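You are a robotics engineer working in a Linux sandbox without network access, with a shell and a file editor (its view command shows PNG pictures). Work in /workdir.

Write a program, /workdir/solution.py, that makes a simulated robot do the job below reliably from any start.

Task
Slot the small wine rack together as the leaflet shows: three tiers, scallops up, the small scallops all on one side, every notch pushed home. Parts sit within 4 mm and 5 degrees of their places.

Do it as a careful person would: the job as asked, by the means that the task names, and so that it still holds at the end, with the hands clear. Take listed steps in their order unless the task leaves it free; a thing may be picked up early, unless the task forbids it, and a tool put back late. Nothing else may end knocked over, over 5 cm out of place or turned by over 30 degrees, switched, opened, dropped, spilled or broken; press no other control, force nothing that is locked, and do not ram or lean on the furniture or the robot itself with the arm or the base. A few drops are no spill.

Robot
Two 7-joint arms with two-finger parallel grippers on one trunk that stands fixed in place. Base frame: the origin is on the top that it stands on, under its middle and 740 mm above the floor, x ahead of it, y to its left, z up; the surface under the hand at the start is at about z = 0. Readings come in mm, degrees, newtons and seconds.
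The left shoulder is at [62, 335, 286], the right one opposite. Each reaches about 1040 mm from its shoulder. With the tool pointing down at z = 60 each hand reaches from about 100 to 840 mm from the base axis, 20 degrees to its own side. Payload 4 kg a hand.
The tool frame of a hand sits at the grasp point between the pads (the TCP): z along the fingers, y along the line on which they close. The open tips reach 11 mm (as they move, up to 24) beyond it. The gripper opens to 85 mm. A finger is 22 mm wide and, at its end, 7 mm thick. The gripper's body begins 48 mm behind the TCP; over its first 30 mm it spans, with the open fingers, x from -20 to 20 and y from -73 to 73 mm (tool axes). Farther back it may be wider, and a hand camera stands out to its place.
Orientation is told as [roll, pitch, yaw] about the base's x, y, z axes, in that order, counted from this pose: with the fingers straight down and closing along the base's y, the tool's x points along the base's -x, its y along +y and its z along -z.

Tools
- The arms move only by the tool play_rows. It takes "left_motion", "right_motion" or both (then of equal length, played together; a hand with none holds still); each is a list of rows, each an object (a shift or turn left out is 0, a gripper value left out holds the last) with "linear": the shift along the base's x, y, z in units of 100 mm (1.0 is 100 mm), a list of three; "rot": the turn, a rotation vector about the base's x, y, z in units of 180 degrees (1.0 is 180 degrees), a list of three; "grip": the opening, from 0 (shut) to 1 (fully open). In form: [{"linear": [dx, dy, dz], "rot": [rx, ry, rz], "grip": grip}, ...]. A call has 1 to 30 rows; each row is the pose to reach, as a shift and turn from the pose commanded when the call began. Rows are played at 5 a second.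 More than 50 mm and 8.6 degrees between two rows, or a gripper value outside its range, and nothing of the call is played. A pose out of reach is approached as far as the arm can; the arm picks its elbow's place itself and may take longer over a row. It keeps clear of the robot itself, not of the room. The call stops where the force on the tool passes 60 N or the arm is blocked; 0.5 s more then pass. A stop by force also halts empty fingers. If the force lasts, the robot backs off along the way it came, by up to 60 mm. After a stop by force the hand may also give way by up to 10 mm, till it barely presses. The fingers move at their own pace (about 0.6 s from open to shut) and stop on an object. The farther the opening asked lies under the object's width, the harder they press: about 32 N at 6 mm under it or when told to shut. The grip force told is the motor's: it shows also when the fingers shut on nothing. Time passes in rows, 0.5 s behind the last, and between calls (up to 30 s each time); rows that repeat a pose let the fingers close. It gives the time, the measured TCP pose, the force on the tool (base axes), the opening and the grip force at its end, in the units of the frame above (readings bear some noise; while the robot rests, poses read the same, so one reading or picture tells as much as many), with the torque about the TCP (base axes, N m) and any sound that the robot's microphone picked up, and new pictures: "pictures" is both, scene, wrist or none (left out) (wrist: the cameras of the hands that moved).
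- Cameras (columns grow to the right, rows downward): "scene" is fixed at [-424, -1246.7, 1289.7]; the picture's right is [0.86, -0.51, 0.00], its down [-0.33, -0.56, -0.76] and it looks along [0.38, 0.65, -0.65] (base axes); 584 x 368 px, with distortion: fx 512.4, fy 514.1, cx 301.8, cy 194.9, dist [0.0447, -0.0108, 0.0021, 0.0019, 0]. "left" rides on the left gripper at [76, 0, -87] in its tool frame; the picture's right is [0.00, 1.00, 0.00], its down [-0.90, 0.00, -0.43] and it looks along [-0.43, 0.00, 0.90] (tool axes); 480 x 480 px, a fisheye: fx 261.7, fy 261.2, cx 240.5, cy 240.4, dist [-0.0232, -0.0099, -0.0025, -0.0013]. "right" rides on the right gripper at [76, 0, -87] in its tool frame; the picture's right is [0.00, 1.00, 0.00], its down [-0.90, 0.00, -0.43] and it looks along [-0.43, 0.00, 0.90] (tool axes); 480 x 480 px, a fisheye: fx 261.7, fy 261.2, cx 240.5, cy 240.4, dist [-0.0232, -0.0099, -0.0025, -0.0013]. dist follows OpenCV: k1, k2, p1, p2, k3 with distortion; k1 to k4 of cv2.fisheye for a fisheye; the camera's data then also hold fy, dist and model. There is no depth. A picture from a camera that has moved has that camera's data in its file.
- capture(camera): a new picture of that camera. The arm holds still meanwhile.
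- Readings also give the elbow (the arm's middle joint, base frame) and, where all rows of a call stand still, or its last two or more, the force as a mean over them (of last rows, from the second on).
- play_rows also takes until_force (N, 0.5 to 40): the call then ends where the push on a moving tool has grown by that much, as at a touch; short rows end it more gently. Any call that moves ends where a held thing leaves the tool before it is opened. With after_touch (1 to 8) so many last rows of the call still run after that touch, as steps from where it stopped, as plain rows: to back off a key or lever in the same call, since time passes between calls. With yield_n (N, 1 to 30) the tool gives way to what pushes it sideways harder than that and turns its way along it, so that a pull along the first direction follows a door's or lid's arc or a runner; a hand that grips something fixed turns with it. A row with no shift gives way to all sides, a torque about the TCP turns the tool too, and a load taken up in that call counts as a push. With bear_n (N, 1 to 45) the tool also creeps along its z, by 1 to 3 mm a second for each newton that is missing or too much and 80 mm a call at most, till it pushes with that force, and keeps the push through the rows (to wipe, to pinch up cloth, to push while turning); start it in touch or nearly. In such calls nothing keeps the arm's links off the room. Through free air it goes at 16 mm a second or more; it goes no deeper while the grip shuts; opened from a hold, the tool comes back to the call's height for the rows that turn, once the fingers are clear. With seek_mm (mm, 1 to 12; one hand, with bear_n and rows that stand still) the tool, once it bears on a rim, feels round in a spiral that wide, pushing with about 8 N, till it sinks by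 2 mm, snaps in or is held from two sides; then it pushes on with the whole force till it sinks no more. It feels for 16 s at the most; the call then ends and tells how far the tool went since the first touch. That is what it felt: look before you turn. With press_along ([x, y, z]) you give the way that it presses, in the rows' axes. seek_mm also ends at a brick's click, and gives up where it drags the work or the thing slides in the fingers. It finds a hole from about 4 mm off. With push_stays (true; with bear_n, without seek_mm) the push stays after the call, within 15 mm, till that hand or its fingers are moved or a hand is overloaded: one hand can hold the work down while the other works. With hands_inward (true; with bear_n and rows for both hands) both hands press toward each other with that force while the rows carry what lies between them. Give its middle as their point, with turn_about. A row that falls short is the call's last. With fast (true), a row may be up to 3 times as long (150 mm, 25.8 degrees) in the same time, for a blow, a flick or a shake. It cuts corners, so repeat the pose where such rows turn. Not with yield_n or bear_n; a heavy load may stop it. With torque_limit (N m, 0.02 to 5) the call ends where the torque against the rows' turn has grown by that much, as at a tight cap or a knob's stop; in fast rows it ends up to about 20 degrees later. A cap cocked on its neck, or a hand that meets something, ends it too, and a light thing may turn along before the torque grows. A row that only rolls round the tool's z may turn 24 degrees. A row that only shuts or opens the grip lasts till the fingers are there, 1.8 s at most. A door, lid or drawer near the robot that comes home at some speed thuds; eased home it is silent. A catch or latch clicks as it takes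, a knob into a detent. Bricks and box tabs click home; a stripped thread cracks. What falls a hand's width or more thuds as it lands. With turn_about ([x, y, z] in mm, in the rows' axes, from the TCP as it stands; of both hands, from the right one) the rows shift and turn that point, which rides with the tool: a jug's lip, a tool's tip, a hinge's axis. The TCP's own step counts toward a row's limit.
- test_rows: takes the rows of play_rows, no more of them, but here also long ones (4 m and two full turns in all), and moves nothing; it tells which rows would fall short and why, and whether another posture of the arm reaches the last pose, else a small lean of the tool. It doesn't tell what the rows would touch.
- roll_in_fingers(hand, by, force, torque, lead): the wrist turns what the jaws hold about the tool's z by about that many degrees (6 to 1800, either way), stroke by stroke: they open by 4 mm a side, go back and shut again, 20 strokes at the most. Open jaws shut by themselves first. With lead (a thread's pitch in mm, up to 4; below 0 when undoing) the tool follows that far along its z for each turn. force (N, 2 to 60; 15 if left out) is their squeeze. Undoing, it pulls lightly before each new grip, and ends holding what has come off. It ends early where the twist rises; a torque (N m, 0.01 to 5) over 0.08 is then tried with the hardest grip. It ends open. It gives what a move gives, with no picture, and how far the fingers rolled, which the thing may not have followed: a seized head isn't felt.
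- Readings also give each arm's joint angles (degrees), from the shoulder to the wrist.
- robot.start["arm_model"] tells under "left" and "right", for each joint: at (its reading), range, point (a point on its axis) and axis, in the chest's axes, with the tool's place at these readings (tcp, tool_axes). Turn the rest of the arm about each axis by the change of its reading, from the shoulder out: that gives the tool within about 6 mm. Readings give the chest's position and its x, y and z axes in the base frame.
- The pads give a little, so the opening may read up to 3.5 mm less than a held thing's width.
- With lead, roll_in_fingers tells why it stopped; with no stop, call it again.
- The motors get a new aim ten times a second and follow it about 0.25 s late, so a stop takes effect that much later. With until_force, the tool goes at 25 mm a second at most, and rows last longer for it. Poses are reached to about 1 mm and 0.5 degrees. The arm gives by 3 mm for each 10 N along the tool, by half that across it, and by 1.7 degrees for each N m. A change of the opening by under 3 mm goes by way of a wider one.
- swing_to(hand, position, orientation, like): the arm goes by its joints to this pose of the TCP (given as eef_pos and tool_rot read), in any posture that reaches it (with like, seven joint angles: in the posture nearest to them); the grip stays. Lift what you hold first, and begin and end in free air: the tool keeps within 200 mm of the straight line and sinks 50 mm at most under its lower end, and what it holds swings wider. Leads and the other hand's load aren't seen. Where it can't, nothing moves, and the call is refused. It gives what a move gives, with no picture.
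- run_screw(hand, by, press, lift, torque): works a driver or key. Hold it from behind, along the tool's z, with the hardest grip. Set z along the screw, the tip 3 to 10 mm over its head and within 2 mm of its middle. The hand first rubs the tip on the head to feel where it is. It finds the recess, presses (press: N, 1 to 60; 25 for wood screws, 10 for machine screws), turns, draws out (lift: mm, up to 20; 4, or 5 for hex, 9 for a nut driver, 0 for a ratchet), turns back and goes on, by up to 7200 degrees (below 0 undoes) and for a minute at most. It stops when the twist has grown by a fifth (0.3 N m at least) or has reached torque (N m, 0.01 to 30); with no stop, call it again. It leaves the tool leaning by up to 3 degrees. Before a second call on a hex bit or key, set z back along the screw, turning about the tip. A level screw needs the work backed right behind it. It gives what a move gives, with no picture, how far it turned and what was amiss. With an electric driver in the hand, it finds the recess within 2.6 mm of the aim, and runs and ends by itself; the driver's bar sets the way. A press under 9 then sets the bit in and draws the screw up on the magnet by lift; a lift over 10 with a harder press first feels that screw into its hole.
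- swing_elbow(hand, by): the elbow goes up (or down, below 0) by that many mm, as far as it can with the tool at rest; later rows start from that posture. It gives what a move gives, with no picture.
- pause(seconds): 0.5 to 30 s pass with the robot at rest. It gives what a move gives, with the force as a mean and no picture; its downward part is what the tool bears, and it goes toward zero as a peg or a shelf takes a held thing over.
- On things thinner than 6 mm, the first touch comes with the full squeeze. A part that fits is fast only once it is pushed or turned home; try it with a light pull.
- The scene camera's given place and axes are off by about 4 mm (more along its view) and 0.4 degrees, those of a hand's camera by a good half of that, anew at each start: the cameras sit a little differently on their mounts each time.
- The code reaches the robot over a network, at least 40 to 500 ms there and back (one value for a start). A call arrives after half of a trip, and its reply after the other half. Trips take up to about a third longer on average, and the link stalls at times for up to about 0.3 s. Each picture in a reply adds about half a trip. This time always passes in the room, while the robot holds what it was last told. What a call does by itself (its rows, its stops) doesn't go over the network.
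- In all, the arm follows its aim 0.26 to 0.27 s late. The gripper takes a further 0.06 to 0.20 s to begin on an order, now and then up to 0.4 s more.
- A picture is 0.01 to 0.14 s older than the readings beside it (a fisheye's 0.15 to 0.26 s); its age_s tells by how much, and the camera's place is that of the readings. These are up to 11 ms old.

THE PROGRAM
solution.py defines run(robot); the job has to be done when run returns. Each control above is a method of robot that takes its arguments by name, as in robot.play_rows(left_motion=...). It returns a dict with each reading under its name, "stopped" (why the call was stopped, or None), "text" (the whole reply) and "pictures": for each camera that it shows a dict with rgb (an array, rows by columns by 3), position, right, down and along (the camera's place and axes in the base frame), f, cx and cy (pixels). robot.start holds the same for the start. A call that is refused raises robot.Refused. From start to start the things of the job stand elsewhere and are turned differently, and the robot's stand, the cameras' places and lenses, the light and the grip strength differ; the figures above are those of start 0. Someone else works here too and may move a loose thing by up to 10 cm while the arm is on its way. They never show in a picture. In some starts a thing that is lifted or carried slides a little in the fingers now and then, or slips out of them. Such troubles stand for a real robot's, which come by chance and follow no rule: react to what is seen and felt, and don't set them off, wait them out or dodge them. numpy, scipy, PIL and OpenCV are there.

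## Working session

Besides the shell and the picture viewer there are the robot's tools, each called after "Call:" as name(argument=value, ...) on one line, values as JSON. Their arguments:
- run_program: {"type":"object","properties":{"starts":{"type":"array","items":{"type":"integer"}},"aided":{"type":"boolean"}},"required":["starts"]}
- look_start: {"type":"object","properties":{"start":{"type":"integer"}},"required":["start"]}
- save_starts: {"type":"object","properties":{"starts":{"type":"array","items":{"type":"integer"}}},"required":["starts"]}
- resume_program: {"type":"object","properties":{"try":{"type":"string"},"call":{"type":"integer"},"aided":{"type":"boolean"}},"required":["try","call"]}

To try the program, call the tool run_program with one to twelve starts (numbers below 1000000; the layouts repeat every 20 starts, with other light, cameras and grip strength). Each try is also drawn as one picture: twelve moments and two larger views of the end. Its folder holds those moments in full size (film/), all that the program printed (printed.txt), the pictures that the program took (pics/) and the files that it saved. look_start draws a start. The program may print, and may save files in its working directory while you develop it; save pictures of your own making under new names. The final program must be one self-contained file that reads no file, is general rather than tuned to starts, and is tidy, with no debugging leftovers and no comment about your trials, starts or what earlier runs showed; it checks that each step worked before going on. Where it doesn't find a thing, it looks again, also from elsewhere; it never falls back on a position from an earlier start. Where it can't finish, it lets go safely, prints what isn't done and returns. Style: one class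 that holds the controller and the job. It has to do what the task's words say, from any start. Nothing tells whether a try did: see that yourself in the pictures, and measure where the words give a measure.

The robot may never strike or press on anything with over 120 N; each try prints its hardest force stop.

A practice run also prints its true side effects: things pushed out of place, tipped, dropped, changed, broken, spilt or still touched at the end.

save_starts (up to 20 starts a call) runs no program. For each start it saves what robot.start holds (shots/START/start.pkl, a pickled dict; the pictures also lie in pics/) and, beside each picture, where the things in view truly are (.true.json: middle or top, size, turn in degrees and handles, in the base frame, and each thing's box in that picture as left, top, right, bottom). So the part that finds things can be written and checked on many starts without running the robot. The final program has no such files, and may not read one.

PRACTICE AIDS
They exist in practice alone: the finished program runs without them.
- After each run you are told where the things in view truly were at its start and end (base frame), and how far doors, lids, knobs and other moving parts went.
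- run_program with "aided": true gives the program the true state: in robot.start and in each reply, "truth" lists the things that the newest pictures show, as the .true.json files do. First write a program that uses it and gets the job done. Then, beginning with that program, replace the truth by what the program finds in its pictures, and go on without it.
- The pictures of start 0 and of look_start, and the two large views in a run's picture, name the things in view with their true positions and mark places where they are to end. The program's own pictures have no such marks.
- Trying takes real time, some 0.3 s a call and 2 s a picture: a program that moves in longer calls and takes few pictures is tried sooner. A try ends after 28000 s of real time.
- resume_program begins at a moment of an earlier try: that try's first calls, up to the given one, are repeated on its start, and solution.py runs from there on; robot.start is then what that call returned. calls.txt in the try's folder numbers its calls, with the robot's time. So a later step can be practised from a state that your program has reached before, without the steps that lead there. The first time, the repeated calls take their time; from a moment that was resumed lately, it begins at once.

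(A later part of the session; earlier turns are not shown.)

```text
  calib 0.8 0.58 [ 0.1  0.2 -0.1  0.  -0.   0. ] -0.25
  held [-0.4 -0.1  0.9  0.1  0.6  0. ] 0.8 51 w 18.0
  held [-0.  -0.1 -0.   0.1 -0.   0. ] 0.84 51 w 18.0
  seat [(array([-0. , -0.6,  0. , -0.2]), 0.66, 133), (array([-1. ,  0.3, -0. ,  0. ]), 0.95, 57)] span 223.94
  down 593.6 [ 0.   0.3 -0.1] [-0.4  0.1  0.8  0.2  0.4 -0.1] [-0.4, 0.7, 0.7]
  bear [-0.6  0.3  0.7  0.1  0.3 -0. ] [-0.8, 2.4, 12.1] [0.15, 0.0, -0.01]
  held [-0.  -0.1 -0.   0.   0.2 -0.1] 0.86 51 w 18.0
  misfit 598.6 [0.2 0.3 1.4]
  ASTRAY 603.9 left [ 1.   0.4  4.4  0.1 -0.2  0. ] [52.2, 39.2, -41.2, 62.0, 39.4, 86.2, 91.4]
MOVE 603.9 neck left [314.1 410.8] -> [309.9 -31.9 216. ] slot hold [ 0.  33.2] 0 7.4
  pick 611.5 [-0.3 -0.9 -0.1] 0.83 surprise 0
  calib -0.2 0.7 [-0.3  0.   0.  -0.   0.  -0. ] -0.25
  held [ 0.3  0.1 -0.2  0.1 -0.2 -0. ] 0.8 56 w 17.9
  held [ 0.5  0.1 -0.6  0.1 -0.6 -0.1] 0.79 56 w 17.9
  seat [(array([-0.3,  0.8, -0.1,  0.3]), 0.71, 136), (array([ 0.4,  0.4,  0. , -0.2]), 0.35, 40)] span 223.52
  down 628.4 [0.3 0.3 0.1] [ 0.  -0.7 -0.1 -0.1 -0.   0.2] [0.0, -1.0, 0.4]
  bear [ 0.3 -0.7 -0.2 -0.2 -0.   0.2] [0.6, 1.8, 11.7] [0.1, 0.07, 0.03]
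  held [ 0.3  0.1 -0.8  0.  -0.7 -0.1] 0.79 56 w 17.9
  misfit 633.3 [0.6 1.1 2.2]
done 640.9

start 28: the program ran to its end; ended at 430 s after 196 calls; force stops 0; side effects: none; picture: runs/010_start28/film.png
truly, at the start (base frame, mm): low foot middle [259.0, -40.0, 17.0], turned 42.0 degrees; low foot middle [215.0, -164.0, 17.0], turned 14.0 degrees; neck rail middle [335.0, 115.0, 22.0], turned 13.0 degrees; bottle rail middle [320.0, 185.0, 22.0], turned 0.0 degrees; tall side middle [337.0, -248.0, 51.0], turned -4.0 degrees; tall side middle [221.0, -328.0, 51.0], turned 19.0 degrees; neck rail middle [407.0, 238.0, 22.0], turned -2.0 degrees; bottle rail middle [335.0, 289.0, 22.0], turned 1.0 degrees; tall side middle [307.0, -421.0, 51.0], turned 5.0 degrees; tall side middle [233.0, -496.0, 51.0], turned 5.0 degrees; neck rail middle [339.0, 342.0, 22.0], turned -2.0 degrees; bottle rail middle [324.0, 458.0, 22.0], turned -151.0 degrees; leaflet middle [572.0, -158.0, 133.0], turned -93.0 degrees
truly, at the end (base frame, mm): low foot middle [412.0, -61.0, 17.0], turned 90.0 degrees; low foot middle [188.0, -61.0, 17.0], turned 90.0 degrees; neck rail middle [300.0, 17.0, 34.0], turned 0.0 degrees; bottle rail middle [300.0, -139.0, 34.0], turned 0.0 degrees; tall side middle [189.0, -61.0, 85.0], turned -90.0 degrees; tall side middle [413.0, -61.0, 187.0], turned 90.0 degrees; neck rail middle [301.0, 17.0, 136.0], turned 0.0 degrees; bottle rail middle [301.0, -139.0, 136.0], turned 0.0 degrees; tall side middle [413.0, -61.0, 85.0], turned 90.0 degrees; tall side middle [189.0, -61.0, 187.0], turned 90.0 degrees; neck rail middle [301.0, 17.0, 238.0], turned 0.0 degrees; bottle rail middle [301.0, -139.0, 238.0],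 turned -180.0 degrees; hanging loop middle [360.0, -770.0, 27.0], turned -90.0 degrees; candle sleeve middle [222.0, -804.0, 29.0], turned -90.0 degrees
ck 295.6 [-0.7  0.2 -0.2] 0.81 surprise 0
  calib 0.1 0.73 [-0.1  0.  -0.1  0.   0.   0. ] -0.17
  held [-1.  -0.   0.5  0.1  0.7  0. ] 0.71 52 w 18.1
  held [-0.3 -0.   0.3  0.1  0.1  0. ] 0.75 52 w 18.1
  seat [(array([0.5, 0.5, 0.3, 0.2]), 0.96, 271), (array([ 0.1,  0.7, -0. , -0.2]), 0.9, 236)] span 157.15
  down 311.3 [-0.3 -0.2 -0.1] [-0.2 -0.2  0.4 -0.1  0.2 -0.1] [-0.5, 0.6, -1.8]
  bear [ 0.3  0.6  0.3  0.1  0.1 -0.1] [-0.8, 1.7, 11.1] [0.12, 0.1, -0.02]
  held [ 0.2  0.1 -0.6 -0.1 -0.  -0.1] 0.69 52 w 18.1
  misfit 315.9 [0.3 0.8 0.5]
MOVE 320.9 side right [ 232.9 -496.2] -> [188.2 -60.6 136. ] slot hold [ 0.  91.2] 0 6.9
  pick 329.5 [0.1 0.5 0. ] 0.82 surprise 0
  calib -0.3 0.69 [ 0.1 -0.  -0.   0.   0.  -0. ] -0.21
  held [ 0.   0.1 -0.6 -0.1  0.1 -0.1] 0.71 52 w 17.9
  held [-0.1  0.1 -0.4 -0.1  0.2 -0.1] 0.69 52 w 17.9
  seat [(array([-0.2, -0.9, -0.3, -0.3]), 0.94, 205), (array([-0.6, -0.2, -0.1,  0.1]), 0.93, 195)] span 155.88
  down 348.5 [-0.9  0.1 -0.2] [-1.1 -0.4  0.   0.   0.3 -0.2] [0.1, 0.5, -2.0]
  bear [-0.6 -1.1 -0.1 -0.1  0.3 -0.2] [-1.5, -2.7, 8.6] [-0.01, 0.03, -0.03]
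  held [ 0.9  0.  -0.9 -0.  -0.5 -0. ] 0.65 52 w 17.9
  misfit 353.1 [0.1 1.1 1.5]
MOVE 356.8 neck left [338.7 342.5] -> [300.2  17.9 216. ] slot hold [ 0.  33.2] 0 5.7
  pick 367.0 [-0.5  0.2 -0.1] 0.88 surprise 0
  calib 0.4 0.75 [ 0.2  0.1 -0.1 -0.   0.  -0. ] -0.21
  held [-0.1  0.   0.2 -0.   0.3 -0.1] 0.83 59 w 18.2
  held [-0.2  0.   0.4  0.   0.5 -0. ] 0.86 58 w 18.2
  seat [(array([ 1.1, -1. ,  0. ,  0. ]), 0.64, 180), (array([-0.1,  0.6, -0. , -0.3]), 0.65, 69)] span 223.03
  down 382.8 [ 0.1 -0.1  0.3] [ 0.  -0.4 -0.3 -0.   0.1  0.3] [-0.3, 0.6, 0.7]
  bear [ 0.5 -0.4 -0.3 -0.1  0.   0.3] [-0.5, -0.5, 10.0] [0.05, 0.08, -0.01]
  held [ 0.1 -0.  -0.4  0.1 -0.3 -0.1] 0.8 60 w 18.2
  misfit 387.6 [0.  1.  0.3]
MOVE 392.6 bottle left [323.8 458.5] -> [ 300.2 -139.1  216. ] slot hold [ 0.  33.2] 0 6.9
  pick 398.0 [-0.9  0.1  0. ] 0.88 surprise 0
  calib 0.4 0.7 [-0.1  0.   0.  -0.   0.  -0. ] -0.26
  held [-0.2  0.1  0.4  0.1  0.2 -0.1] 0.86 64 w 18.2
  held [-0.5  0.1  1.1  0.   0.7 -0.1] 0.88 64 w 18.2
  seat [(array([-0.5, -0.2, -0.1, -0. ]), 0.79, 122), (array([-0.1,  0.2,  0. ,  0.3]), 0.38, 42)] span 223.92
  down 415.1 [0.1 0.5 0.1] [-0.1  0.4  0.5  0.1  0.   0. ] [0.0, 0.6, 0.2]
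  bear [ 0.4  0.   0.4  0.  -0.2  0. ] [-0.7, 3.3, 11.9] [0.14, 0.12, -0.08]
  held [ 0.2  0.1 -0.9  0.   0.4 -0.1] 0.74 62 w 18.2
  misfit 419.7 [0.7 0.1 0.9]
done 430.2

start 29: the program ran to its end; ended at 554 s after 228 calls; force stops 0; side effects: none; picture: runs/010_start29/film.png
truly, at the start (base frame, mm): low foot middle [311.0, 110.0, 17.0], turned -172.0 degrees; low foot middle [226.0, -49.0, 17.0], turned 110.0 degrees; neck rail middle [236.0, 186.0, 22.0], turned 173.0 degrees; bottle rail middle [297.0, 241.0, 22.0], turned -2.0 degrees; tall side middle [331.0, -212.0, 51.0], turned -19.0 degrees; tall side middle [291.0, -286.0, 51.0], turned 4.0 degrees; neck rail middle [412.0, 284.0, 22.0], turned -2.0 degrees; bottle rail middle [372.0, 353.0, 22.0], turned 1.0 degrees; tall side middle [272.0, -352.0, 51.0], turned 11.0 degrees; tall side middle [208.0, -459.0, 51.0], turned 24.0 degrees; neck rail middle [341.0, 419.0, 22.0], turned 1.0 degrees; bottle rail middle [337.0, 519.0, 22.0], turned -18.0 degrees; leaflet middle [571.0, -32.0, 133.0], turned -90.0 degrees
truly, at the end (base frame, mm): low foot middle [378.0, 130.0, 17.0], turned -64.0 degrees; low foot middle [181.0, 25.0, 17.0], turned 116.0 degrees; neck rail middle [246.0, 148.0, 34.0], turned -152.0 degrees; bottle rail middle [314.0, 7.0, 34.0], turned 28.0 degrees; tall side middle [181.0, 25.0, 85.0], turned -64.0 degrees; tall side middle [298.0, -250.0, 51.0], turned 18.0 degrees; neck rail middle [412.0, 284.0, 22.0], turned -2.0 degrees; bottle rail middle [372.0, 353.0, 22.0], turned 1.0 degrees; tall side middle [272.0, -352.0, 51.0], turned 11.0 degrees; tall side middle [208.0, -459.0, 51.0], turned 24.0 degrees; neck rail middle [341.0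, 419.0, 22.0], turned 1.0 degrees; bottle rail middle [337.0, 519.0, 22.0], turned -18.0 degrees; leaflet middle [571.0, -32.0, 133.0], turned -90.0 degrees; hanging loop middle [360.0, -720.0, 27.0], turned -90.0 degrees; candle sleeve middle [222.0, -754.0, 29.0], turned -90.0 degrees; candle sleeve middle [288.0, -787.0, 29.0], turned -90.0 degrees
s', 298, -250), ('s', 272, -352), ('s', 207, -459), ('b', 372, 353), ('n', 412, 284), ('n', 341, 419), ('b', 337, 519)] 0.78
MOVE 275.9 side left [ 297.5 -249.6] -> [411.8   8.6  34. ] slot hold [ 0.  91.2] 0 3.8
  UNWIND 290.1 right [15.3, 0.7, 49.2, 101.9, -0.5, 77.7, 34.1]
  UNWOUND 293.2 right [-12.4, 1.2, 20.8, 101.3, -0.4, 77.7, 33.3]
  pick 305.9 [-0.2  0.8 -0.1] 0.8 surprise 2577
  ASTRAY 314.3 left [-230.4    6.5    0.4   -0.2   -0.   101.8] [59.8, 3.4, 14.8, 104.6, -0.9, 72.0, -33.0]
  ASTRAY 314.3 right [-131.6   18.8   -1.1    0.    -0.    33.7] [9.0, -7.7, -2.3, 114.7, -0.3, 72.9, 45.2]
survey 332.3 11 [('s', 298, -250), ('s', 207, -459), ('s', 272, -352), ('b', 372, 354), ('n', 412, 284), ('n', 341, 419)] 0.8
survey 358.8 11 [('s', 298, -250), ('s', 272, -352), ('s', 207, -459), ('b', 372, 354), ('n', 412, 284), ('n', 341, 419)] 0.79
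MOVE 358.8 side left [ 297.5 -249.6] -> [411.8   8.6  34. ] slot hold [ 0.  91.2] 0 3.8
  pick 382.8 [-0.4  0.9 -0.1] 0.8 surprise 2708
  ASTRAY 390.9 left [-229.3    7.1    0.2    0.1    0.1  101.4] [16.0, 5.5, -32.5, 103.2, 3.1, 72.3, -37.9]
  ASTRAY 390.9 right [-132.9   19.8    2.4   -0.1   -0.    34.4] [28.9, -8.2, 15.0, 115.6, 2.3, 72.3, 40.8]
survey 411.8 11 [('s', 298, -250), ('s', 207, -459), ('s', 272, -352), ('b', 372, 354), ('n', 412, 284), ('n', 341, 419)] 0.8
survey 436.3 11 [('s', 298, -250), ('s', 272, -352), ('s', 207, -459), ('b', 372, 353), ('n', 412, 284), ('n', 341, 419)] 0.79
MOVE 436.3 side left [ 297.6 -249.6] -> [411.8   8.6  34. ] slot hold [ 0.  91.2] 0 3.8
  UNWIND 451.3 right [32.5, 0.1, 66.6, 101.9, -0.3, 78.2, 34.4]
  UNWOUND 455.3 right [54.6, -1.5, 87.8, 102.1, 1.4, 78.1, 33.1]
  pick 468.6 [-0.5  0.9 -0.1] 0.79 surprise 2788
  ASTRAY 476.9 left [-230.9    7.     1.4   -0.3   -0.   101.6] [50.9, 3.6, 5.4, 104.5, -0.4, 71.6, -33.8]
  ASTRAY 476.9 right [-133.2   17.6   -0.3   -0.1   -0.    34. ] [65.4, -13.4, 43.2, 116.2, 9.6, 73.7, 30.3]
survey 494.6 11 [('s', 298, -250), ('s', 207, -459), ('s', 272, -352), ('b', 372, 353), ('n', 412, 284), ('n', 341, 419)] 0.8
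survey 520.7 11 [('s', 298, -250), ('s', 272, -352), ('s', 207, -459), ('b', 372, 353), ('n', 412, 284), ('n', 341, 419)] 0.78
MOVE 520.7 side left [ 297.6 -249.7] -> [411.8   8.6  34. ] slot hold [ 0.  91.2] 0 3.8
  UNWIND 535.5 right [79.1, -36.0, 70.8, 102.2, 33.7, 90.9, -11.7]
  UNWOUND 541.5 right [-24.7, 1.4, 7.9, 101.0, -0.2, 77.4, 32.8]
  pick 551.1 [-0.3  0.5 -0. ] 0.82 surprise 2729
Not finished: too many surveys

start 30: the program ran to its end; ended at 434 s after 229 calls; force stops 0; side effects: none; picture: runs/010_start30/film.png
truly, at the start (base frame, mm): low foot middle [383.0, -1.0, 17.0], turned 8.0 degrees; low foot middle [234.0, -169.0, 17.0], turned -31.0 degrees; neck rail middle [354.0, 88.0, 22.0], turned 0.0 degrees; bottle rail middle [265.0, 161.0, 22.0], turned -164.0 degrees; tall side middle [274.0, -361.0, 51.0], turned -2.0 degrees; tall side middle [252.0, -318.0, 51.0], turned 3.0 degrees; neck rail middle [357.0, 419.0, 22.0], turned 162.0 degrees; bottle rail middle [320.0, 235.0, 22.0], turned 0.0 degrees; tall side middle [357.0, -414.0, 51.0], turned -1.0 degrees; tall side middle [236.0, -559.0, 51.0], turned 1.0 degrees; neck rail middle [394.0, 285.0, 22.0], turned 7.0 degrees; bottle rail middle [330.0, 340.0, 22.0], turned -1.0 degrees; leaflet middle [619.0, -100.0, 133.0], turned -90.0 degrees
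truly, at the end (base frame, mm): low foot middle [423.0, -82.0, 17.0], turned 90.0 degrees; low foot middle [199.0, -82.0, 17.0], turned -89.0 degrees; neck rail middle [310.0, -4.0, 34.0], turned 0.0 degrees; bottle rail middle [312.0, -160.0, 34.0], turned 180.0 degrees; tall side middle [423.0, -83.0, 85.0], turned -89.0 degrees; tall side middle [423.0, -82.0, 187.0], turned 91.0 degrees; neck rail middle [310.0, -4.0, 238.0], turned -180.0 degrees; bottle rail middle [312.0, -160.0, 136.0], turned 0.0 degrees; tall side middle [199.0, -82.0, 85.0], turned 91.0 degrees; tall side middle [199.0, -82.0, 187.0], turned 91.0 degrees; neck rail middle [310.0, -4.0, 136.0], turned 0.0 degrees; bottle rail middle [312.0, -160.0, 238.0], turned 0.0 degrees; hanging loop middle [360.0, -820.0, 27.0], turned -90.0 degrees
. ] -> [198.6 -80.4 136. ] slot hold [ 0.  91.2] 0 7.1
  pick 329.1 [0. 0. 0.] 0.73 surprise 0
  calib 0.0 0.62 [-0.3  0.  -0.   0.  -0.  -0. ] -0.26
  held [-0.1 -0.  -0.3  0.   0.1 -0.1] 0.65 52 w 18.1
  held [-0.2 -0.  -0.2  0.   0.2 -0.1] 0.63 52 w 18.1
  seat [(array([-0.2, -0.3, -0. ,  0.3]), 0.98, 205), (array([0.2, 0.2, 0. , 0. ]), 0.93, 184)] span 155.53
  down 347.0 [0.1 0.3 0.3] [-0.6  0.1  0.3  0.1  0.2  0.3] [0.4, 0.4, -2.8]
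  bear [-0.1 -0.4  0.1  0.2  0.3  0.3] [-0.9, -1.7, 9.2] [-0.13, 0.05, 0.01]
  held [ 0.8  0.  -0.8  0.  -0.4 -0.1] 0.63 52 w 18.1
  misfit 351.1 [0.6 0.4 1. ]
MOVE 354.7 bottle left [330.  340.3] -> [ 310.7 -158.7  216. ] slot hold [ 0.  33.2] 0 5.4
  pick 363.0 [-0.4 -0.  -0. ] 0.82 surprise 0
  calib 0.0 0.8 [ 0.  -0.   0.1  0.   0.  -0. ] -0.15
  ASTRAY 375.4 left [-2.9  1.9  2.2  0.2 -0.1  0.2] [55.2, 35.2, -17.2, 56.3, 10.0, 89.8, -69.3]
  held [-0.1 -0.   0.5  0.   0.5 -0. ] 0.86 59 w 17.9
  held [-0.1 -0.   0.7  0.   0.6 -0. ] 0.76 59 w 17.9
  seat [(array([ 0.4,  1.1, -0.1,  0.1]), 0.65, 232), (array([ 0.3,  0.5, -0. ,  0.2]), 0.61, 62)] span 223.54
  down 383.7 [ 1.1  0.4 -0.1] [ 1.3  0.4  0.  -0.1 -0.2 -0. ] [-0.2, -0.3, 1.5]
  bear [ 1.7 -0.  -0.3 -0.2 -0.2 -0. ] [-0.8, 3.0, 10.7] [0.12, -0.08, 0.05]
  held [-0.  -0.   0.8  0.   0.9  0. ] 0.76 59 w 17.9
  misfit 388.3 [1.3 0.1 2.1]
  ASTRAY 393.0 left [-0.5 -1.6  4.9  0.2 -0.2  0. ] [53.9, 35.5, -18.4, 59.8, 10.7, 86.3, -69.8]
MOVE 393.0 neck left [357.3 419. ] -> [310.5  -1.7 216. ] slot hold [ 0.  33.2] 0 7.1
  pick 397.6 [-0.6 -0.1 -0.1] 0.86 surprise 0
  calib 0.2 0.76 [ 0.2  0.1 -0.1  0.  -0.   0. ] -0.15
  held [ 0.1 -0.1 -0.1  0.  -0.1  0. ] 0.86 58 w 17.9
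  held [ 0.1 -0.1 -0.1  0.  -0.1  0. ] 0.83 58 w 17.9
  seat [(array([-0.5,  0.3,  0.1,  0.2]), 0.72, 125), (array([ 0.4,  0.4,  0. , -0.2]), 0.43, 42)] span 224.63
  down 412.6 [0.5 0.6 0.1] [ 0.2  1.8 11.  -0.1 -0.2  0.1] [-0.3, 0.8, 0.7]
  bear [ 0.2  1.5 10.9  0.  -0.2  0.2] [-0.3, 2.6, 10.2] [0.2, 0.08, -0.04]
  held [-0.  -0.1 -0.   0.1  0.3 -0.1] 0.83 60 w 17.9
  misfit 416.3 [ 0.4  1.9 11.3]
  held [-0.  -0.1  0.   0.1  0.3 -0.1] 0.78 60 w 17.9
  seat [(array([-0.1,  0. , -0. ,  0. ]), 0.76, 127), (array([-0.1,  0.1,  0. ,  0. ]), 0.6, 42)] span 224.68
  down 422.3 [0.5 0.4 0. ] [ 0.5 -0.1 -0.7  0.2  0.   0.2] [-0.3, 0.4, 1.8]
  bear [ 0.7 -0.3 -0.7 -0.   0.   0.2] [0.0, 1.8, 12.0] [0.07, 0.07, -0.01]
  held [ 0.1 -0.1 -0.1  0.   0.  -0. ] 0.86 58 w 17.9
  misfit 426.5 [0.4 0.7 0.7]
done 434.3

start 31: the program ran to its end; ended at 446 s after 204 calls; force stops 0; side effects: none; picture: runs/010_start31/film.png
truly, at the start (base frame, mm): low foot middle [318.0, 53.0, 17.0], turned 178.0 degrees; low foot middle [285.0, -168.0, 17.0], turned 15.0 degrees; neck rail middle [260.0, -42.0, 22.0], turned -19.0 degrees; bottle rail middle [324.0, 200.0, 22.0], turned -162.0 degrees; tall side middle [300.0, -247.0, 51.0], turned 5.0 degrees; tall side middle [386.0, -317.0, 51.0], turned -1.0 degrees; neck rail middle [388.0, 509.0, 22.0], turned 170.0 degrees; bottle rail middle [422.0, 318.0, 22.0], turned -170.0 degrees; tall side middle [329.0, -382.0, 51.0], turned 0.0 degrees; tall side middle [385.0, -457.0, 51.0], turned 15.0 degrees; neck rail middle [383.0, 379.0, 22.0], turned 0.0 degrees; bottle rail middle [293.0, 431.0, 22.0], turned 173.0 degrees; leaflet middle [593.0, 16.0, 133.0], turned -89.0 degrees
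truly, at the end (base frame, mm): low foot middle [423.0, -1.0, 17.0], turned 90.0 degrees; low foot middle [199.0, -1.0, 17.0], turned 90.0 degrees; neck rail middle [311.0, 77.0, 34.0], turned 0.0 degrees; bottle rail middle [310.0, -79.0, 34.0], turned 180.0 degrees; tall side middle [423.0, -2.0, 85.0], turned 90.0 degrees; tall side middle [198.0, -1.0, 85.0], turned 90.0 degrees; neck rail middle [311.0, 77.0, 136.0], turned 180.0 degrees; bottle rail middle [311.0, -79.0, 136.0], turned 180.0 degrees; tall side middle [199.0, 0.0, 187.0], turned 90.0 degrees; tall side middle [423.0, -2.0, 187.0], turned 90.0 degrees; neck rail middle [311.0, 78.0, 238.0], turned 0.0 degrees; bottle rail middle [311.0, -79.0, 238.0], turned 180.0 degrees; hanging loop middle [360.0, -720.0, 27.0], turned -90.0 degrees; candle sleeve middle [222.0, -754.0, 29.0], turned -90.0 degrees; candle sleeve middle [288.0, -787.0, 29.0], turned -90.0 degrees; brass crown middle [380.0, -800.0, 12.0], turned -90.0 degrees
eld [ 0.1  0.  -0.6 -0.   0.1 -0. ] 0.7 54 w 18.2
  held [ 0.1 -0.  -0.6 -0.   0.1 -0. ] 0.7 54 w 18.2
  seat [(array([ 0.1, -0.1, -0. ,  0.1]), 0.96, 248), (array([ 0.5,  0.3, -0.1,  0. ]), 0.96, 254)] span 156.82
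  down 351.4 [-0.5 -0.1  0.1] [ 0.2 -0.5  0.1 -0.1  0.1  0.1] [0.8, -0.4, -1.3]
  bear [ 0.4 -0.6 -0.1 -0.1  0.   0.1] [-0.9, -1.2, 8.6] [-0.13, 0.13, 0.0]
  held [ 0.2 -0.  -0.7  0.   0.  -0. ] 0.73 55 w 18.2
  misfit 355.5 [0.4 0.6 0.1]
MOVE 358.8 side right [ 384.6 -457.4] -> [422.6  -0.4 136. ] slot hold [ 0.  91.2] 0 6.7
  pick 362.9 [ 0.   0.5 -0. ] 0.81 surprise 0
  calib 0.0 0.73 [-0.1  0.  -0.   0.   0.  -0. ] -0.13
  held [ 0.   0.1 -0.1 -0.   0.  -0.1] 0.75 53 w 17.9
  held [ 0.4  0.  -0.5 -0.  -0.2 -0. ] 0.75 53 w 17.9
  seat [(array([ 0.4, -0.4,  0.1, -0. ]), 0.91, 201), (array([-0.3, -0.2, -0. , -0.3]), 0.93, 198)] span 156.77
  down 377.1 [-0.  -0.3 -0.2] [-0.1 -0.4 -0.2 -0.1  0.  -0.1] [-0.3, -0.1, -1.9]
  bear [ 0.2 -0.7 -0.3  0.   0.  -0.2] [-1.7, -2.7, 9.3] [-0.14, 0.15, 0.04]
  held [ 0.4  0.  -0.5  0.  -0.3  0. ] 0.69 52 w 17.9
  misfit 381.3 [0.3 1.  0.3]
  ASTRAY 385.7 right [-0.3  0.3  4.1 -0.  -0.  -0.4] [40.2, 25.8, -2.6, 78.6, 1.1, 75.4, 47.3]
MOVE 385.7 bottle left [292.7 430.8] -> [310.5 -78.7 216. ] slot hold [ 0.  33.2] 0 6.4
  pick 393.0 [-0.4 -0.3 -0. ] 0.79 surprise 0
  calib -0.1 0.65 [-0.2 -0.1  0.1  0.   0.  -0. ] -0.26
  held [-0.2  0.1  0.5  0.   0.5 -0.1] 0.88 56 w 18.2
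  held [-0.3  0.1  0.6  0.   0.6 -0.1] 0.8 56 w 18.2
  seat [(array([ 0.5,  0.4, -0. , -0.1]), 0.66, 197), (array([ 1. ,  0.1, -0.1,  0. ]), 0.6, 72)] span 223.09
  down 408.4 [-0.4  0.4  0.2] [-0.1  0.2 -0.4 -0.1 -0.   0.2] [-0.4, -0.2, -0.1]
  bear [ 0.7 -0.4 -0.5 -0.2 -0.1  0.1] [-1.3, 2.1, 12.4] [0.15, 0.16, 0.07]
  held [-0.4  0.1  0.7  0.   0.8 -0.1] 0.88 57 w 18.2
  misfit 412.6 [0.2 0.6 1.6]
MOVE 417.3 neck left [383.1 379.4] -> [310.7  78.3 216. ] slot hold [ 0.  33.2] 0 5.4
  pick 421.4 [-0.3 -0.1 -0.1] 0.77 surprise 0
  calib 0.4 0.61 [ 0.   0.   0.1  0.  -0.   0. ] -0.25
  held [-0.3 -0.1  0.3  0.   0.4  0. ] 0.83 54 w 18.0
  held [-0.3 -0.   0.3  0.   0.4  0. ] 0.87 54 w 18.0
  seat [(array([-0.1,  0.2,  0. ,  0.2]), 0.66, 151), (array([ 0.4,  0.4,  0.1, -0.2]), 0.33, 39)] span 224.46
  down 435.3 [0.2 0.1 0. ] [ 0.7 -0.5 -0.4 -0.   0.   0.1] [-0.3, 0.1, 1.2]
  bear [ 0.9 -0.5 -0.5 -0.1  0.   0.1] [-0.3, -0.4, 11.1] [0.07, 0.15, 0.04]
  held [-0.3 -0.   0.3  0.   0.4 -0. ] 0.91 54 w 18.0
  misfit 439.4 [0.6 0.7 0.4]
done 446.4

start 32: the program ran to its end; ended at 468 s after 217 calls; force stops 0; side effects: none; picture: runs/010_start32/film.png
truly, at the start (base frame, mm): low foot middle [298.0, -96.0, 17.0], turned -172.0 degrees; low foot middle [328.0, -160.0, 17.0], turned -6.0 degrees; neck rail middle [298.0, -35.0, 22.0], turned -179.0 degrees; bottle rail middle [301.0, 73.0, 22.0], turned -14.0 degrees; tall side middle [231.0, -236.0, 51.0], turned 9.0 degrees; tall side middle [359.0, -306.0, 51.0], turned -1.0 degrees; neck rail middle [255.0, 217.0, 22.0], turned 22.0 degrees; bottle rail middle [426.0, 332.0, 22.0], turned 179.0 degrees; tall side middle [318.0, -368.0, 51.0], turned -13.0 degrees; tall side middle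 [315.0, -461.0, 51.0], turned 4.0 degrees; neck rail middle [305.0, 409.0, 22.0], turned -6.0 degrees; bottle rail middle [332.0, 518.0, 22.0], turned 154.0 degrees; leaflet middle [606.0, 54.0, 133.0], turned -87.0 degrees
truly, at the end (base frame, mm): low foot middle [201.0, -23.0, 17.0], turned -104.0 degrees; low foot middle [418.0, -78.0, 17.0], turned 76.0 degrees; neck rail middle [329.0, 25.0, 136.0], turned 166.0 degrees; bottle rail middle [291.0, -126.0, 136.0], turned -14.0 degrees; tall side middle [419.0, -78.0, 85.0], turned 76.0 degrees; tall side middle [201.0, -23.0, 85.0], turned 76.0 degrees; neck rail middle [329.0, 25.0, 34.0], turned -14.0 degrees; bottle rail middle [290.0, -126.0, 34.0], turned 166.0 degrees; tall side middle [201.0, -22.0, 187.0], turned 76.0 degrees; tall side middle [418.0, -78.0, 187.0], turned 76.0 degrees; neck rail middle [329.0, 26.0, 238.0], turned -14.0 degrees; bottle rail middle [291.0, -126.0, 238.0], turned 166.0 degrees; hanging loop middle [360.0, -720.0, 27.0], turned -90.0 degrees; candle sleeve middle [222.0, -754.0, 29.0], turned -90.0 degrees; candle sleeve middle [288.0, -787.0, 29.0], turned -90.0 degrees; brass crown middle [380.0, -800.0, 12.0], turned -90.0 degrees
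  0. ] 0.7 53 w 17.9
  held [-0.1  0.   0.1  0.   0.1  0. ] 0.6 53 w 17.9
  seat [(array([-0.6, -0. , -0. ,  0.2]), 0.91, 246), (array([ 0. ,  0.4, -0.3,  0.1]), 0.95, 259)] span 156.47
  down 366.7 [ 0.5 -0.3  0.1] [ 0.3  0.1 -1.   0.  -0.1  0. ] [0.5, -0.2, -2.3]
  bear [ 0.4  0.  -1.1 -0.1 -0.   0. ] [0.0, -3.3, 9.5] [-0.11, 0.04, -0.06]
  held [-0.1  0.   0.1  0.   0.1  0. ] 0.68 53 w 17.9
  misfit 370.8 [0.5 0.1 1.2]
MOVE 374.5 side right [ 314.6 -461.6] -> [418.1 -78.7 136. ] slot hold [ 0.  91.2] 0 6.0
  pick 378.4 [-0.1  0.8  0. ] 0.76 surprise 0
  calib 0.3 0.62 [ 0.1  0.   0.   0.   0.  -0. ] -0.24
  held [ 0.5  0.1 -0.8 -0.  -0.2 -0.1] 0.7 53 w 17.9
  held [-0.2  0.1  0.2 -0.   0.1 -0.1] 0.68 53 w 17.9
  seat [(array([ 0.1, -0.3,  0. , -0. ]), 0.89, 211), (array([ 0.1,  0.1,  0. , -0.5]), 0.92, 190)] span 157.01
  down 392.3 [-0.7  0.2  0.2] [ 0.  -0.1 -0.8 -0.1  0.1  0.2] [-0.1, -0.5, -1.9]
  bear [ 0.3 -0.4 -0.9 -0.   0.   0.2] [-1.3, -0.5, 10.3] [-0.09, 0.2, -0.05]
  held [ 0.3 -0.  -0.   0.1 -0.2  0. ] 0.64 53 w 17.9
  misfit 396.4 [0.3 0.6 1. ]
MOVE 400.8 neck left [304.9 409. ] -> [329.9  25.8 216. ] slot hold [ 0.  33.2] 0 7.0
  pick 409.5 [-0.  -0.2 -0.1] 0.87 surprise 0
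  calib 0.0 0.76 [-0.   0.  -0.1 -0.   0.  -0. ] -0.25
  held [-0.1 -0.   0.9  0.   0.4 -0. ] 0.79 58 w 17.8
  held [-0.  -0.   0.1  0.   0.1 -0.1] 0.79 58 w 17.8
  seat [(array([-0. ,  0.4, -0.1, -0.1]), 0.79, 151), (array([ 0.5,  0.1, -0. , -0.1]), 0.75, 85)] span 223.74
  down 423.8 [ 0.4  0.  -0.1] [ 0.4 -0.5  0.3 -0.3  0.2  0.1] [0.2, 0.0, 1.2]
  bear [ 0.4 -0.5  0.3 -0.4  0.2  0.1] [-0.4, -0.2, 10.6] [0.14, 0.21, 0.06]
  held [-0.2 -0.  -0.1  0.1  0.3 -0.1] 0.88 58 w 17.8
  misfit 427.8 [0.3 0.6 0.7]
MOVE 431.1 bottle left [332.2 518. ] -> [ 289.8 -126.   216. ] slot hold [ 0.  33.2] 0 7.4
  pick 435.3 [-0.4 -0.4 -0.1] 0.89 surprise 0
  calib 0.0 0.84 [-0.  0. -0.  0. -0.  0.] -0.27
  held [-0.2  0.   0.6  0.   0.3 -0. ] 0.91 58 w 18.1
  held [-0.2 -0.   0.6  0.   0.3 -0. ] 0.84 58 w 18.1
  seat [(array([-0.2, -0.1,  0.1, -0.1]), 0.64, 165), (array([-0.2,  0. ,  0. ,  0.1]), 0.51, 37)] span 224.09
  down 451.1 [0.2 0.  0.1] [ 0.1  0.1 -0.3  0.  -0.1  0.1] [-0.6, 0.4, 0.0]
  bear [ 0.9  0.  -0.3 -0.1 -0.1  0.1] [-0.6, 3.1, 13.4] [0.1, 0.12, -0.03]
  held [-0.1 -0.   0.8 -0.   0.6 -0.1] 0.81 58 w 18.1
  misfit 455.2 [0.6 0.3 1.6]
  UNWIND 463.8 left [74.5, -24.6, 69.5, 106.3, 23.3, 83.6, -9.6]
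  UNWOUND 467.5 left [9.8, -3.6, 29.8, 106.0, 2.1, 77.0, 19.6]
done 467.5

start 33: the program ran to its end; ended at 466 s after 238 calls; force stops 0; side effects: none; picture: runs/010_start33/film.png
truly, at the start (base frame, mm): low foot middle [338.0, 191.0, 17.0], turned -8.0 degrees; low foot middle [371.0, -75.0, 17.0], turned 18.0 degrees; neck rail middle [193.0, 93.0, 22.0], turned -170.0 degrees; bottle rail middle [318.0, 343.0, 22.0], turned -180.0 degrees; tall side middle [219.0, -155.0, 51.0], turned 6.0 degrees; tall side middle [340.0, -211.0, 51.0], turned -3.0 degrees; neck rail middle [355.0, 627.0, 22.0], turned 24.0 degrees; bottle rail middle [316.0, 429.0, 22.0], turned -3.0 degrees; tall side middle [324.0, -264.0, 51.0], turned -7.0 degrees; tall side middle [366.0, -352.0, 51.0], turned -16.0 degrees; neck rail middle [240.0, 479.0, 22.0], turned 2.0 degrees; bottle rail middle [332.0, 527.0, 22.0], turned -2.0 degrees; leaflet middle [605.0, 131.0, 133.0], turned -88.0 degrees
truly, at the end (base frame, mm): low foot middle [198.0, 58.0, 17.0], turned -89.0 degrees; low foot middle [422.0, 62.0, 17.0], turned 91.0 degrees; neck rail middle [309.0, 138.0, 34.0], turned -179.0 degrees; bottle rail middle [311.0, -18.0, 34.0], turned -179.0 degrees; tall side middle [422.0, 62.0, 85.0], turned 91.0 degrees; tall side middle [198.0, 58.0, 85.0], turned -89.0 degrees; neck rail middle [309.0, 137.0, 238.0], turned 1.0 degrees; bottle rail middle [311.0, -18.0, 136.0], turned 1.0 degrees; tall side middle [198.0, 57.0, 187.0], turned 91.0 degrees; tall side middle [422.0, 62.0, 187.0], turned 91.0 degrees; neck rail middle [308.0, 138.0, 136.0], turned 1.0 degrees; bottle rail middle [311.0, -19.0, 238.0], turned 1.0 degrees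; hanging loop middle [360.0, -620.0, 27.0], turned -90.0 degrees; candle sleeve middle [222.0, -654.0, 29.0], turned -90.0 degrees; candle sleeve middle [288.0, -687.0, 29.0], turned -90.0 degrees; brass crown middle [380.0, -700.0, 12.0], turned -90.0 degrees
3
  held [ 1.6  0.1 -2.1 -0.  -0.8 -0. ] 0.67 55 w 17.9
  held [ 0.1  0.1 -0.1 -0.  -0.1 -0. ] 0.73 55 w 17.9
  seat [(array([-0.4, -0.2, -0. ,  0. ]), 0.92, 253), (array([-0.3,  0.2, -0.2,  0. ]), 0.93, 250)] span 156.09
  down 354.9 [0.2 0.3 0.1] [-0.1  0.1 -1.5  0.2 -0.2  0.2] [0.5, 0.0, 0.1]
  bear [ 0.3  0.1 -2.   0.  -0.3  0.2] [-1.3, -1.3, 10.4] [0.17, 0.04, -0.01]
  held [ 0.6  0.1  0.1 -0.1 -0.5  0. ] 0.69 58 w 17.9
  misfit 359.4 [0.4 0.3 2.4]
MOVE 363.0 side right [ 365.9 -352.7] -> [421.2  61.  136. ] slot hold [ 0.  91.2] 0 6.3
  pick 368.7 [-0.3  0.7 -0. ] 0.79 surprise 0
  calib -0.2 0.66 [ 0.5 -0.   0.   0.   0.  -0. ] -0.2
  held [ 1.   0.  -1.1 -0.  -0.6  0.1] 0.69 52 w 18.1
  held [-0.   0.1  0.  -0.   0.   0. ] 0.69 52 w 18.1
  seat [(array([-0. , -0.3,  0. ,  0.1]), 0.92, 210), (array([ 0.6,  0.1,  0. , -0.3]), 0.92, 192)] span 156.47
  down 386.8 [-0.5  1.1  0.3] [-0.5 -0.5 -1.4 -0.  -0.2 -0.1] [0.3, 0.5, -1.8]
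  bear [-0.4 -0.7 -1.4 -0.  -0.2 -0.1] [-1.4, -2.3, 10.3] [-0.13, 0.18, 0.01]
  held [ 0.1 -0.   0.3  0.1 -0.1 -0. ] 0.73 52 w 18.1
  misfit 391.1 [0.3 0.5 1.6]
MOVE 395.5 bottle left [332.4 527. ] -> [309.4 -17.8 216. ] slot hold [ 0.  33.2] 0 6.0
  ASTRAY 401.0 right [ 1.6  0.6  5.3  0.1 -0.2  0. ] [-24.2, 1.9, 8.5, 101.3, -0.3, 77.0, 32.8]
  pick 405.0 [0.1 0.2 0. ] 0.76 surprise 0
  calib -0.3 0.82 [ 0.  -0.1  0.1  0.   0.  -0. ] -0.35
  held [-0.1  0.1  0.2 -0.   0.  -0. ] 0.85 62 w 18.1
  held [-0.1  0.1  0.2 -0.   0.  -0. ] 0.82 62 w 18.1
  seat [(array([-0.1,  0.6, -0. ,  0. ]), 0.7, 169), (array([ 0.2,  0.3, -0. ,  0.1]), 0.63, 76)] span 224.44
  down 423.1 [-0.3  0.6  0.1] [-0.3 -1.1 10.   0.  -0.   0.1] [0.1, 1.7, 0.4]
  bear [ 0.6 -0.7 -0.5  0.  -0.1  0.2] [-1.5, 4.0, 14.5] [0.15, 0.09, 0.06]
  held [-0.1  0.   0.2 -0.   0.1 -0. ] 0.79 62 w 18.1
  misfit 426.9 [0.8 1.3 0.6]
MOVE 430.2 neck left [355.2 626.6] -> [308.9 139.2 216. ] slot hold [ 0.  33.2] 0 8.0
  pick 436.6 [-0.1  0.2 -0.1] 0.8 surprise 0
  calib -0.1 0.64 [ 0.2  0.  -0.1  0.  -0.   0. ] -0.37
  held [ 0.  -0.1  1.1  0.   0.5  0. ] 0.74 58 w 17.8
  held [-0.1 -0.1  0.1  0.   0.1  0. ] 0.74 58 w 17.8
  seat [(array([-0.6,  0.1, -0. , -0. ]), 0.7, 142), (array([-0.6, -0.3,  0.1,  0.2]), 0.56, 43)] span 224.46
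  down 454.5 [ 0.4 -0.6  0. ] [ 0.8 -0.5  0.5 -0.1  0.1  0. ] [-0.2, 0.2, 1.0]
  bear [ 0.9 -0.8  0.5 -0.2  0.1  0. ] [-0.7, 2.7, 11.1] [0.06, 0.22, -0.03]
  held [-0.4 -0.2  0.1  0.1  0.7 -0. ] 0.9 58 w 17.8
  misfit 458.8 [0.  0.8 2.3]
done 466.3

start 34: the program ran to its end; ended at 408 s after 192 calls; force stops 0; side effects: none; picture: runs/010_start34/film.png
truly, at the start (base frame, mm): low foot middle [340.0, 125.0, 17.0], turned -179.0 degrees; low foot middle [294.0, 42.0, 17.0], turned 172.0 degrees; neck rail middle [277.0, 350.0, 22.0], turned -154.0 degrees; bottle rail middle [345.0, 224.0, 22.0], turned 8.0 degrees; tall side middle [354.0, -51.0, 51.0], turned 7.0 degrees; tall side middle [354.0, -112.0, 51.0], turned -6.0 degrees; neck rail middle [222.0, 461.0, 22.0], turned 6.0 degrees; bottle rail middle [304.0, 529.0, 22.0], turned -180.0 degrees; tall side middle [319.0, -171.0, 51.0], turned -5.0 degrees; tall side middle [287.0, -243.0, 51.0], turned 8.0 degrees; neck rail middle [234.0, 586.0, 22.0], turned 5.0 degrees; bottle rail middle [230.0, 706.0, 22.0], turned -30.0 degrees; leaflet middle [619.0, 200.0, 133.0], turned -90.0 degrees
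truly, at the end (base frame, mm): low foot middle [421.0, 130.0, 17.0], turned -89.0 degrees; low foot middle [197.0, 127.0, 17.0], turned 91.0 degrees; neck rail middle [309.0, 206.0, 34.0], turned -179.0 degrees; bottle rail middle [310.0, 50.0, 136.0], turned 0.0 degrees; tall side middle [198.0, 127.0, 85.0], turned 91.0 degrees; tall side middle [422.0, 129.0, 85.0], turned -89.0 degrees; neck rail middle [309.0, 206.0, 136.0], turned 0.0 degrees; bottle rail middle [310.0, 50.0, 34.0], turned -179.0 degrees; tall side middle [198.0, 127.0, 187.0], turned -90.0 degrees; tall side middle [422.0, 128.0, 187.0], turned 90.0 degrees; neck rail middle [309.0, 206.0, 238.0], turned 1.0 degrees; bottle rail middle [310.0, 49.0, 238.0], turned 0.0 degrees; hanging loop middle [360.0, -520.0, 27.0], turned -90.0 degrees; candle sleeve middle [288.0, -587.0, 29.0], turned -90.0 degrees; candle sleeve middle [222.0, -554.0, 29.0], turned -90.0 degrees; brass crown middle [380.0, -600.0, 12.0], turned -90.0 degrees
6
  pick 298.8 [-0.2  0.6  0. ] 0.78 surprise 0
  calib 0.2 0.54 [ 0.2  0.   0.  -0.  -0.  -0. ] -0.29
  held [ 1.   0.1 -1.  -0.1 -0.6 -0.1] 0.72 54 w 18.3
  held [-0.   0.1  0.1 -0.1  0.  -0.1] 0.72 54 w 18.3
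  seat [(array([0.5, 0.2, 0.1, 0.1]), 0.92, 288), (array([ 0.2,  0.4, -0. ,  0.1]), 0.84, 223)] span 156.58
  down 313.1 [ 0.3  0.  -0.3] [-0.  -0.1 -0.5  0.1  0.  -0.2] [0.0, 0.4, 0.8]
  bear [ 0.6  0.2 -1.  -0.  -0.2 -0.2] [-0.1, 3.0, 8.1] [-0.16, 0.12, -0.05]
  held [ 0.1  0.1  0.2 -0.1 -0.2 -0.1] 0.72 54 w 18.3
  misfit 317.2 [0.6 0.4 1.2]
MOVE 320.7 side left [ 286.8 -243. ] -> [421.1 129.7 136. ] slot hold [ 0.  91.2] 0 5.4
  pick 324.9 [-0.2  0.6 -0.1] 0.83 surprise 0
  calib 0.1 0.62 [-0.   0.  -0.1  0.   0.  -0. ] -0.3
  held [ 0.5  0.1 -4.  -0.  -0.3 -0.1] 0.72 54 w 18.2
  held [ 0.3  0.1 -0.2 -0.1 -0.2 -0.1] 0.7 56 w 18.2
  seat [(array([-0.2, -0.5, -0.1,  0. ]), 0.93, 207), (array([-0.7, -0.4, -0.1, -0.4]), 0.94, 196)] span 156.83
  down 339.0 [-0.2 -0.8  0.1] [-0.  -0.7 -0.3 -0.2 -0.1  0.1] [-0.6, 0.3, -1.9]
  bear [-0.1 -1.  -0.4 -0.3 -0.1  0.2] [-0.1, -0.1, 8.6] [0.14, 0.16, -0.02]
  held [ 0.3  0.1 -0.2 -0.  -0.2 -0. ] 0.74 54 w 18.2
  misfit 343.1 [0.1 1.2 0.6]
MOVE 347.4 neck left [233.4 586.2] -> [308.8 207.9 216. ] slot hold [ 0.  33.2] 0 6.5
  pick 352.9 [-0.4 -0.1 -0. ] 0.89 surprise 0
  calib 0.5 0.75 [ 0.3  0.   0.   0.  -0.   0. ] -0.3
  held [ 0.1 -0.   0.2  0.1  0.2  0. ] 0.83 54 w 17.9
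  held [ 0.1 -0.   0.2  0.   0.2  0. ] 0.8 56 w 17.9
  seat [(array([-0.1,  0.8,  0. , -0. ]), 0.62, 200), (array([ 0.1, -0.6,  0. , -0.2]), 0.71, 68)] span 223.82
  down 367.5 [0.2 0.3 0. ] [-0.1 -0.1 -0.5 -0.  -0.1 -0.1] [1.1, -0.1, 1.1]
  bear [ 0.3 -0.1 -0.5 -0.  -0.1 -0.1] [0.0, 2.1, 9.6] [0.02, 0.11, -0.03]
  held [-0.1  0.   0.1  0.   0.3 -0.1] 0.91 55 w 17.9
  misfit 371.5 [0.3 0.2 0.7]
MOVE 375.0 bottle left [229.6 706.2] -> [309.4  50.9 216. ] slot hold [ 0.  33.2] 0 7.7
  pick 381.1 [ 0.5 -0.   0. ] 0.78 surprise 0
  calib -0.7 0.77 [-0.1 -0.1  0.  -0.   0.  -0. ] -0.33
  held [-0.2  0.1  0.6  0.   0.3 -0. ] 0.91 56 w 17.9
  held [-0.2  0.1  0.5 -0.   0.2 -0. ] 0.84 57 w 17.9
  seat [(array([ 0. , -0.1, -0. , -0. ]), 0.72, 147), (array([-0.2,  0.1, -0. , -0.1]), 0.32, 44)] span 225.02
  down 396.9 [-0.6  0.4 -0. ] [ 0.2  0.2 -0.5 -0.  -0.  -0. ] [-0.7, 0.5, 0.9]
  bear [ 0.2  0.1 -0.6 -0.  -0.  -0. ] [-0.3, 1.7, 9.8] [0.04, 0.08, -0.03]
  held [-0.2  0.1  0.5 -0.   0.2 -0. ] 0.88 57 w 17.9
  misfit 400.9 [0.4 0.1 0.5]
done 408.0

start 35: the program ran to its end; ended at 446 s after 195 calls; force stops 0; side effects: none; picture: runs/010_start35/film.png
truly, at the start (base frame, mm): low foot middle [220.0, 43.0, 17.0], turned -103.0 degrees; low foot middle [358.0, -139.0, 17.0], turned 153.0 degrees; neck rail middle [270.0, 185.0, 22.0], turned 0.0 degrees; bottle rail middle [361.0, 499.0, 22.0], turned -176.0 degrees; tall side middle [333.0, -249.0, 51.0], turned -11.0 degrees; tall side middle [256.0, -324.0, 51.0], turned 3.0 degrees; neck rail middle [273.0, 259.0, 22.0], turned 162.0 degrees; bottle rail middle [270.0, 335.0, 22.0], turned 0.0 degrees; tall side middle [303.0, -383.0, 51.0], turned 3.0 degrees; tall side middle [256.0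, -443.0, 51.0], turned -5.0 degrees; neck rail middle [280.0, 385.0, 22.0], turned -4.0 degrees; bottle rail middle [245.0, 443.0, 22.0], turned 4.0 degrees; leaflet middle [569.0, 0.0, 133.0], turned -90.0 degrees
truly, at the end (base frame, mm): low foot middle [312.0, 103.0, 17.0], turned -180.0 degrees; low foot middle [310.0, -121.0, 17.0], turned -180.0 degrees; neck rail middle [233.0, -9.0, 34.0], turned 89.0 degrees; bottle rail middle [390.0, -10.0, 136.0], turned 90.0 degrees; tall side middle [313.0, 103.0, 85.0], turned 0.0 degrees; tall side middle [313.0, 103.0, 187.0], turned 0.0 degrees; neck rail middle [234.0, -9.0, 136.0], turned 90.0 degrees; bottle rail middle [389.0, -9.0, 34.0], turned -91.0 degrees; tall side middle [311.0, -121.0, 85.0], turned 0.0 degrees; tall side middle [311.0, -121.0, 187.0], turned 0.0 degrees; neck rail middle [234.0, -9.0, 238.0], turned -90.0 degrees; bottle rail middle [391.0, -10.0, 238.0], turned -90.0 degrees; hanging loop middle [310.0, -720.0, 27.0], turned -90.0 degrees; candle sleeve middle [172.0, -754.0, 29.0], turned -90.0 degrees; candle sleeve middle [238.0, -787.0, 29.0], turned -90.0 degrees; brass crown middle [330.0, -800.0, 12.0], turned -90.0 degrees
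8.2
  seat [(array([-0.4, -0.9,  0.2, -0.1]), 0.96, 319), (array([ 0.7,  0.5, -0. , -0.1]), 0.72, 175)] span 156.93
  down 306.0 [-0.7 -0.   0.1] [-0.5  0.3  0.2 -0.2  0.2  0.1] [0.4, 0.0, -0.8]
  bear [-0.4  1.  -0.1 -0.   0.2  0.2] [-0.4, -1.2, 10.1] [-0.16, 0.21, 0.0]
  held [-0.7 -0.   0.3 -0.   0.5 -0. ] 0.59 56 w 18.2
  misfit 310.3 [1.1 1.5 1.5]
MOVE 315.0 side right [ 255.8 -443.7] -> [ 310.2 -121.4  136. ] slot hold [ 0.  92.2] -15 7.2
  pick 320.6 [ 0.   0.5 -0.1] 0.88 surprise 0
  calib -0.1 0.76 [ 0.2 -0.1  0.1  0.  -0.   0. ] -0.2
  held [-1.  -0.   0.5  0.   0.6  0.1] 0.67 55 w 17.9
  held [-0.1  0.   0.1  0.   0.1  0. ] 0.64 55 w 17.9
  seat [(array([ 0.9, -0.6,  0. , -0.1]), 0.94, 261), (array([-0.5, -0.1,  0. ,  0.1]), 0.72, 162)] span 155.74
  down 339.5 [-0.8 -0.2 -0.1] [ 0.   0.1  0.5  0.1 -0.1 -0.1] [-0.3, -0.3, -1.2]
  bear [-0.1  0.6  0.3 -0.  -0.1 -0.1] [-2.4, -1.1, 9.5] [-0.07, 0.08, -0.01]
  held [-0.  -0.1 -0.7  0.1  0.2 -0. ] 0.7 56 w 17.9
  misfit 343.8 [0.1 0.6 0.6]
MOVE 347.3 neck left [279.9 385.4] -> [231.9  -9.3 216. ] slot hold [ 0.  44.2] -15 7.8
  pick 353.9 [ 0.2 -0.3 -0.1] 0.85 surprise 256
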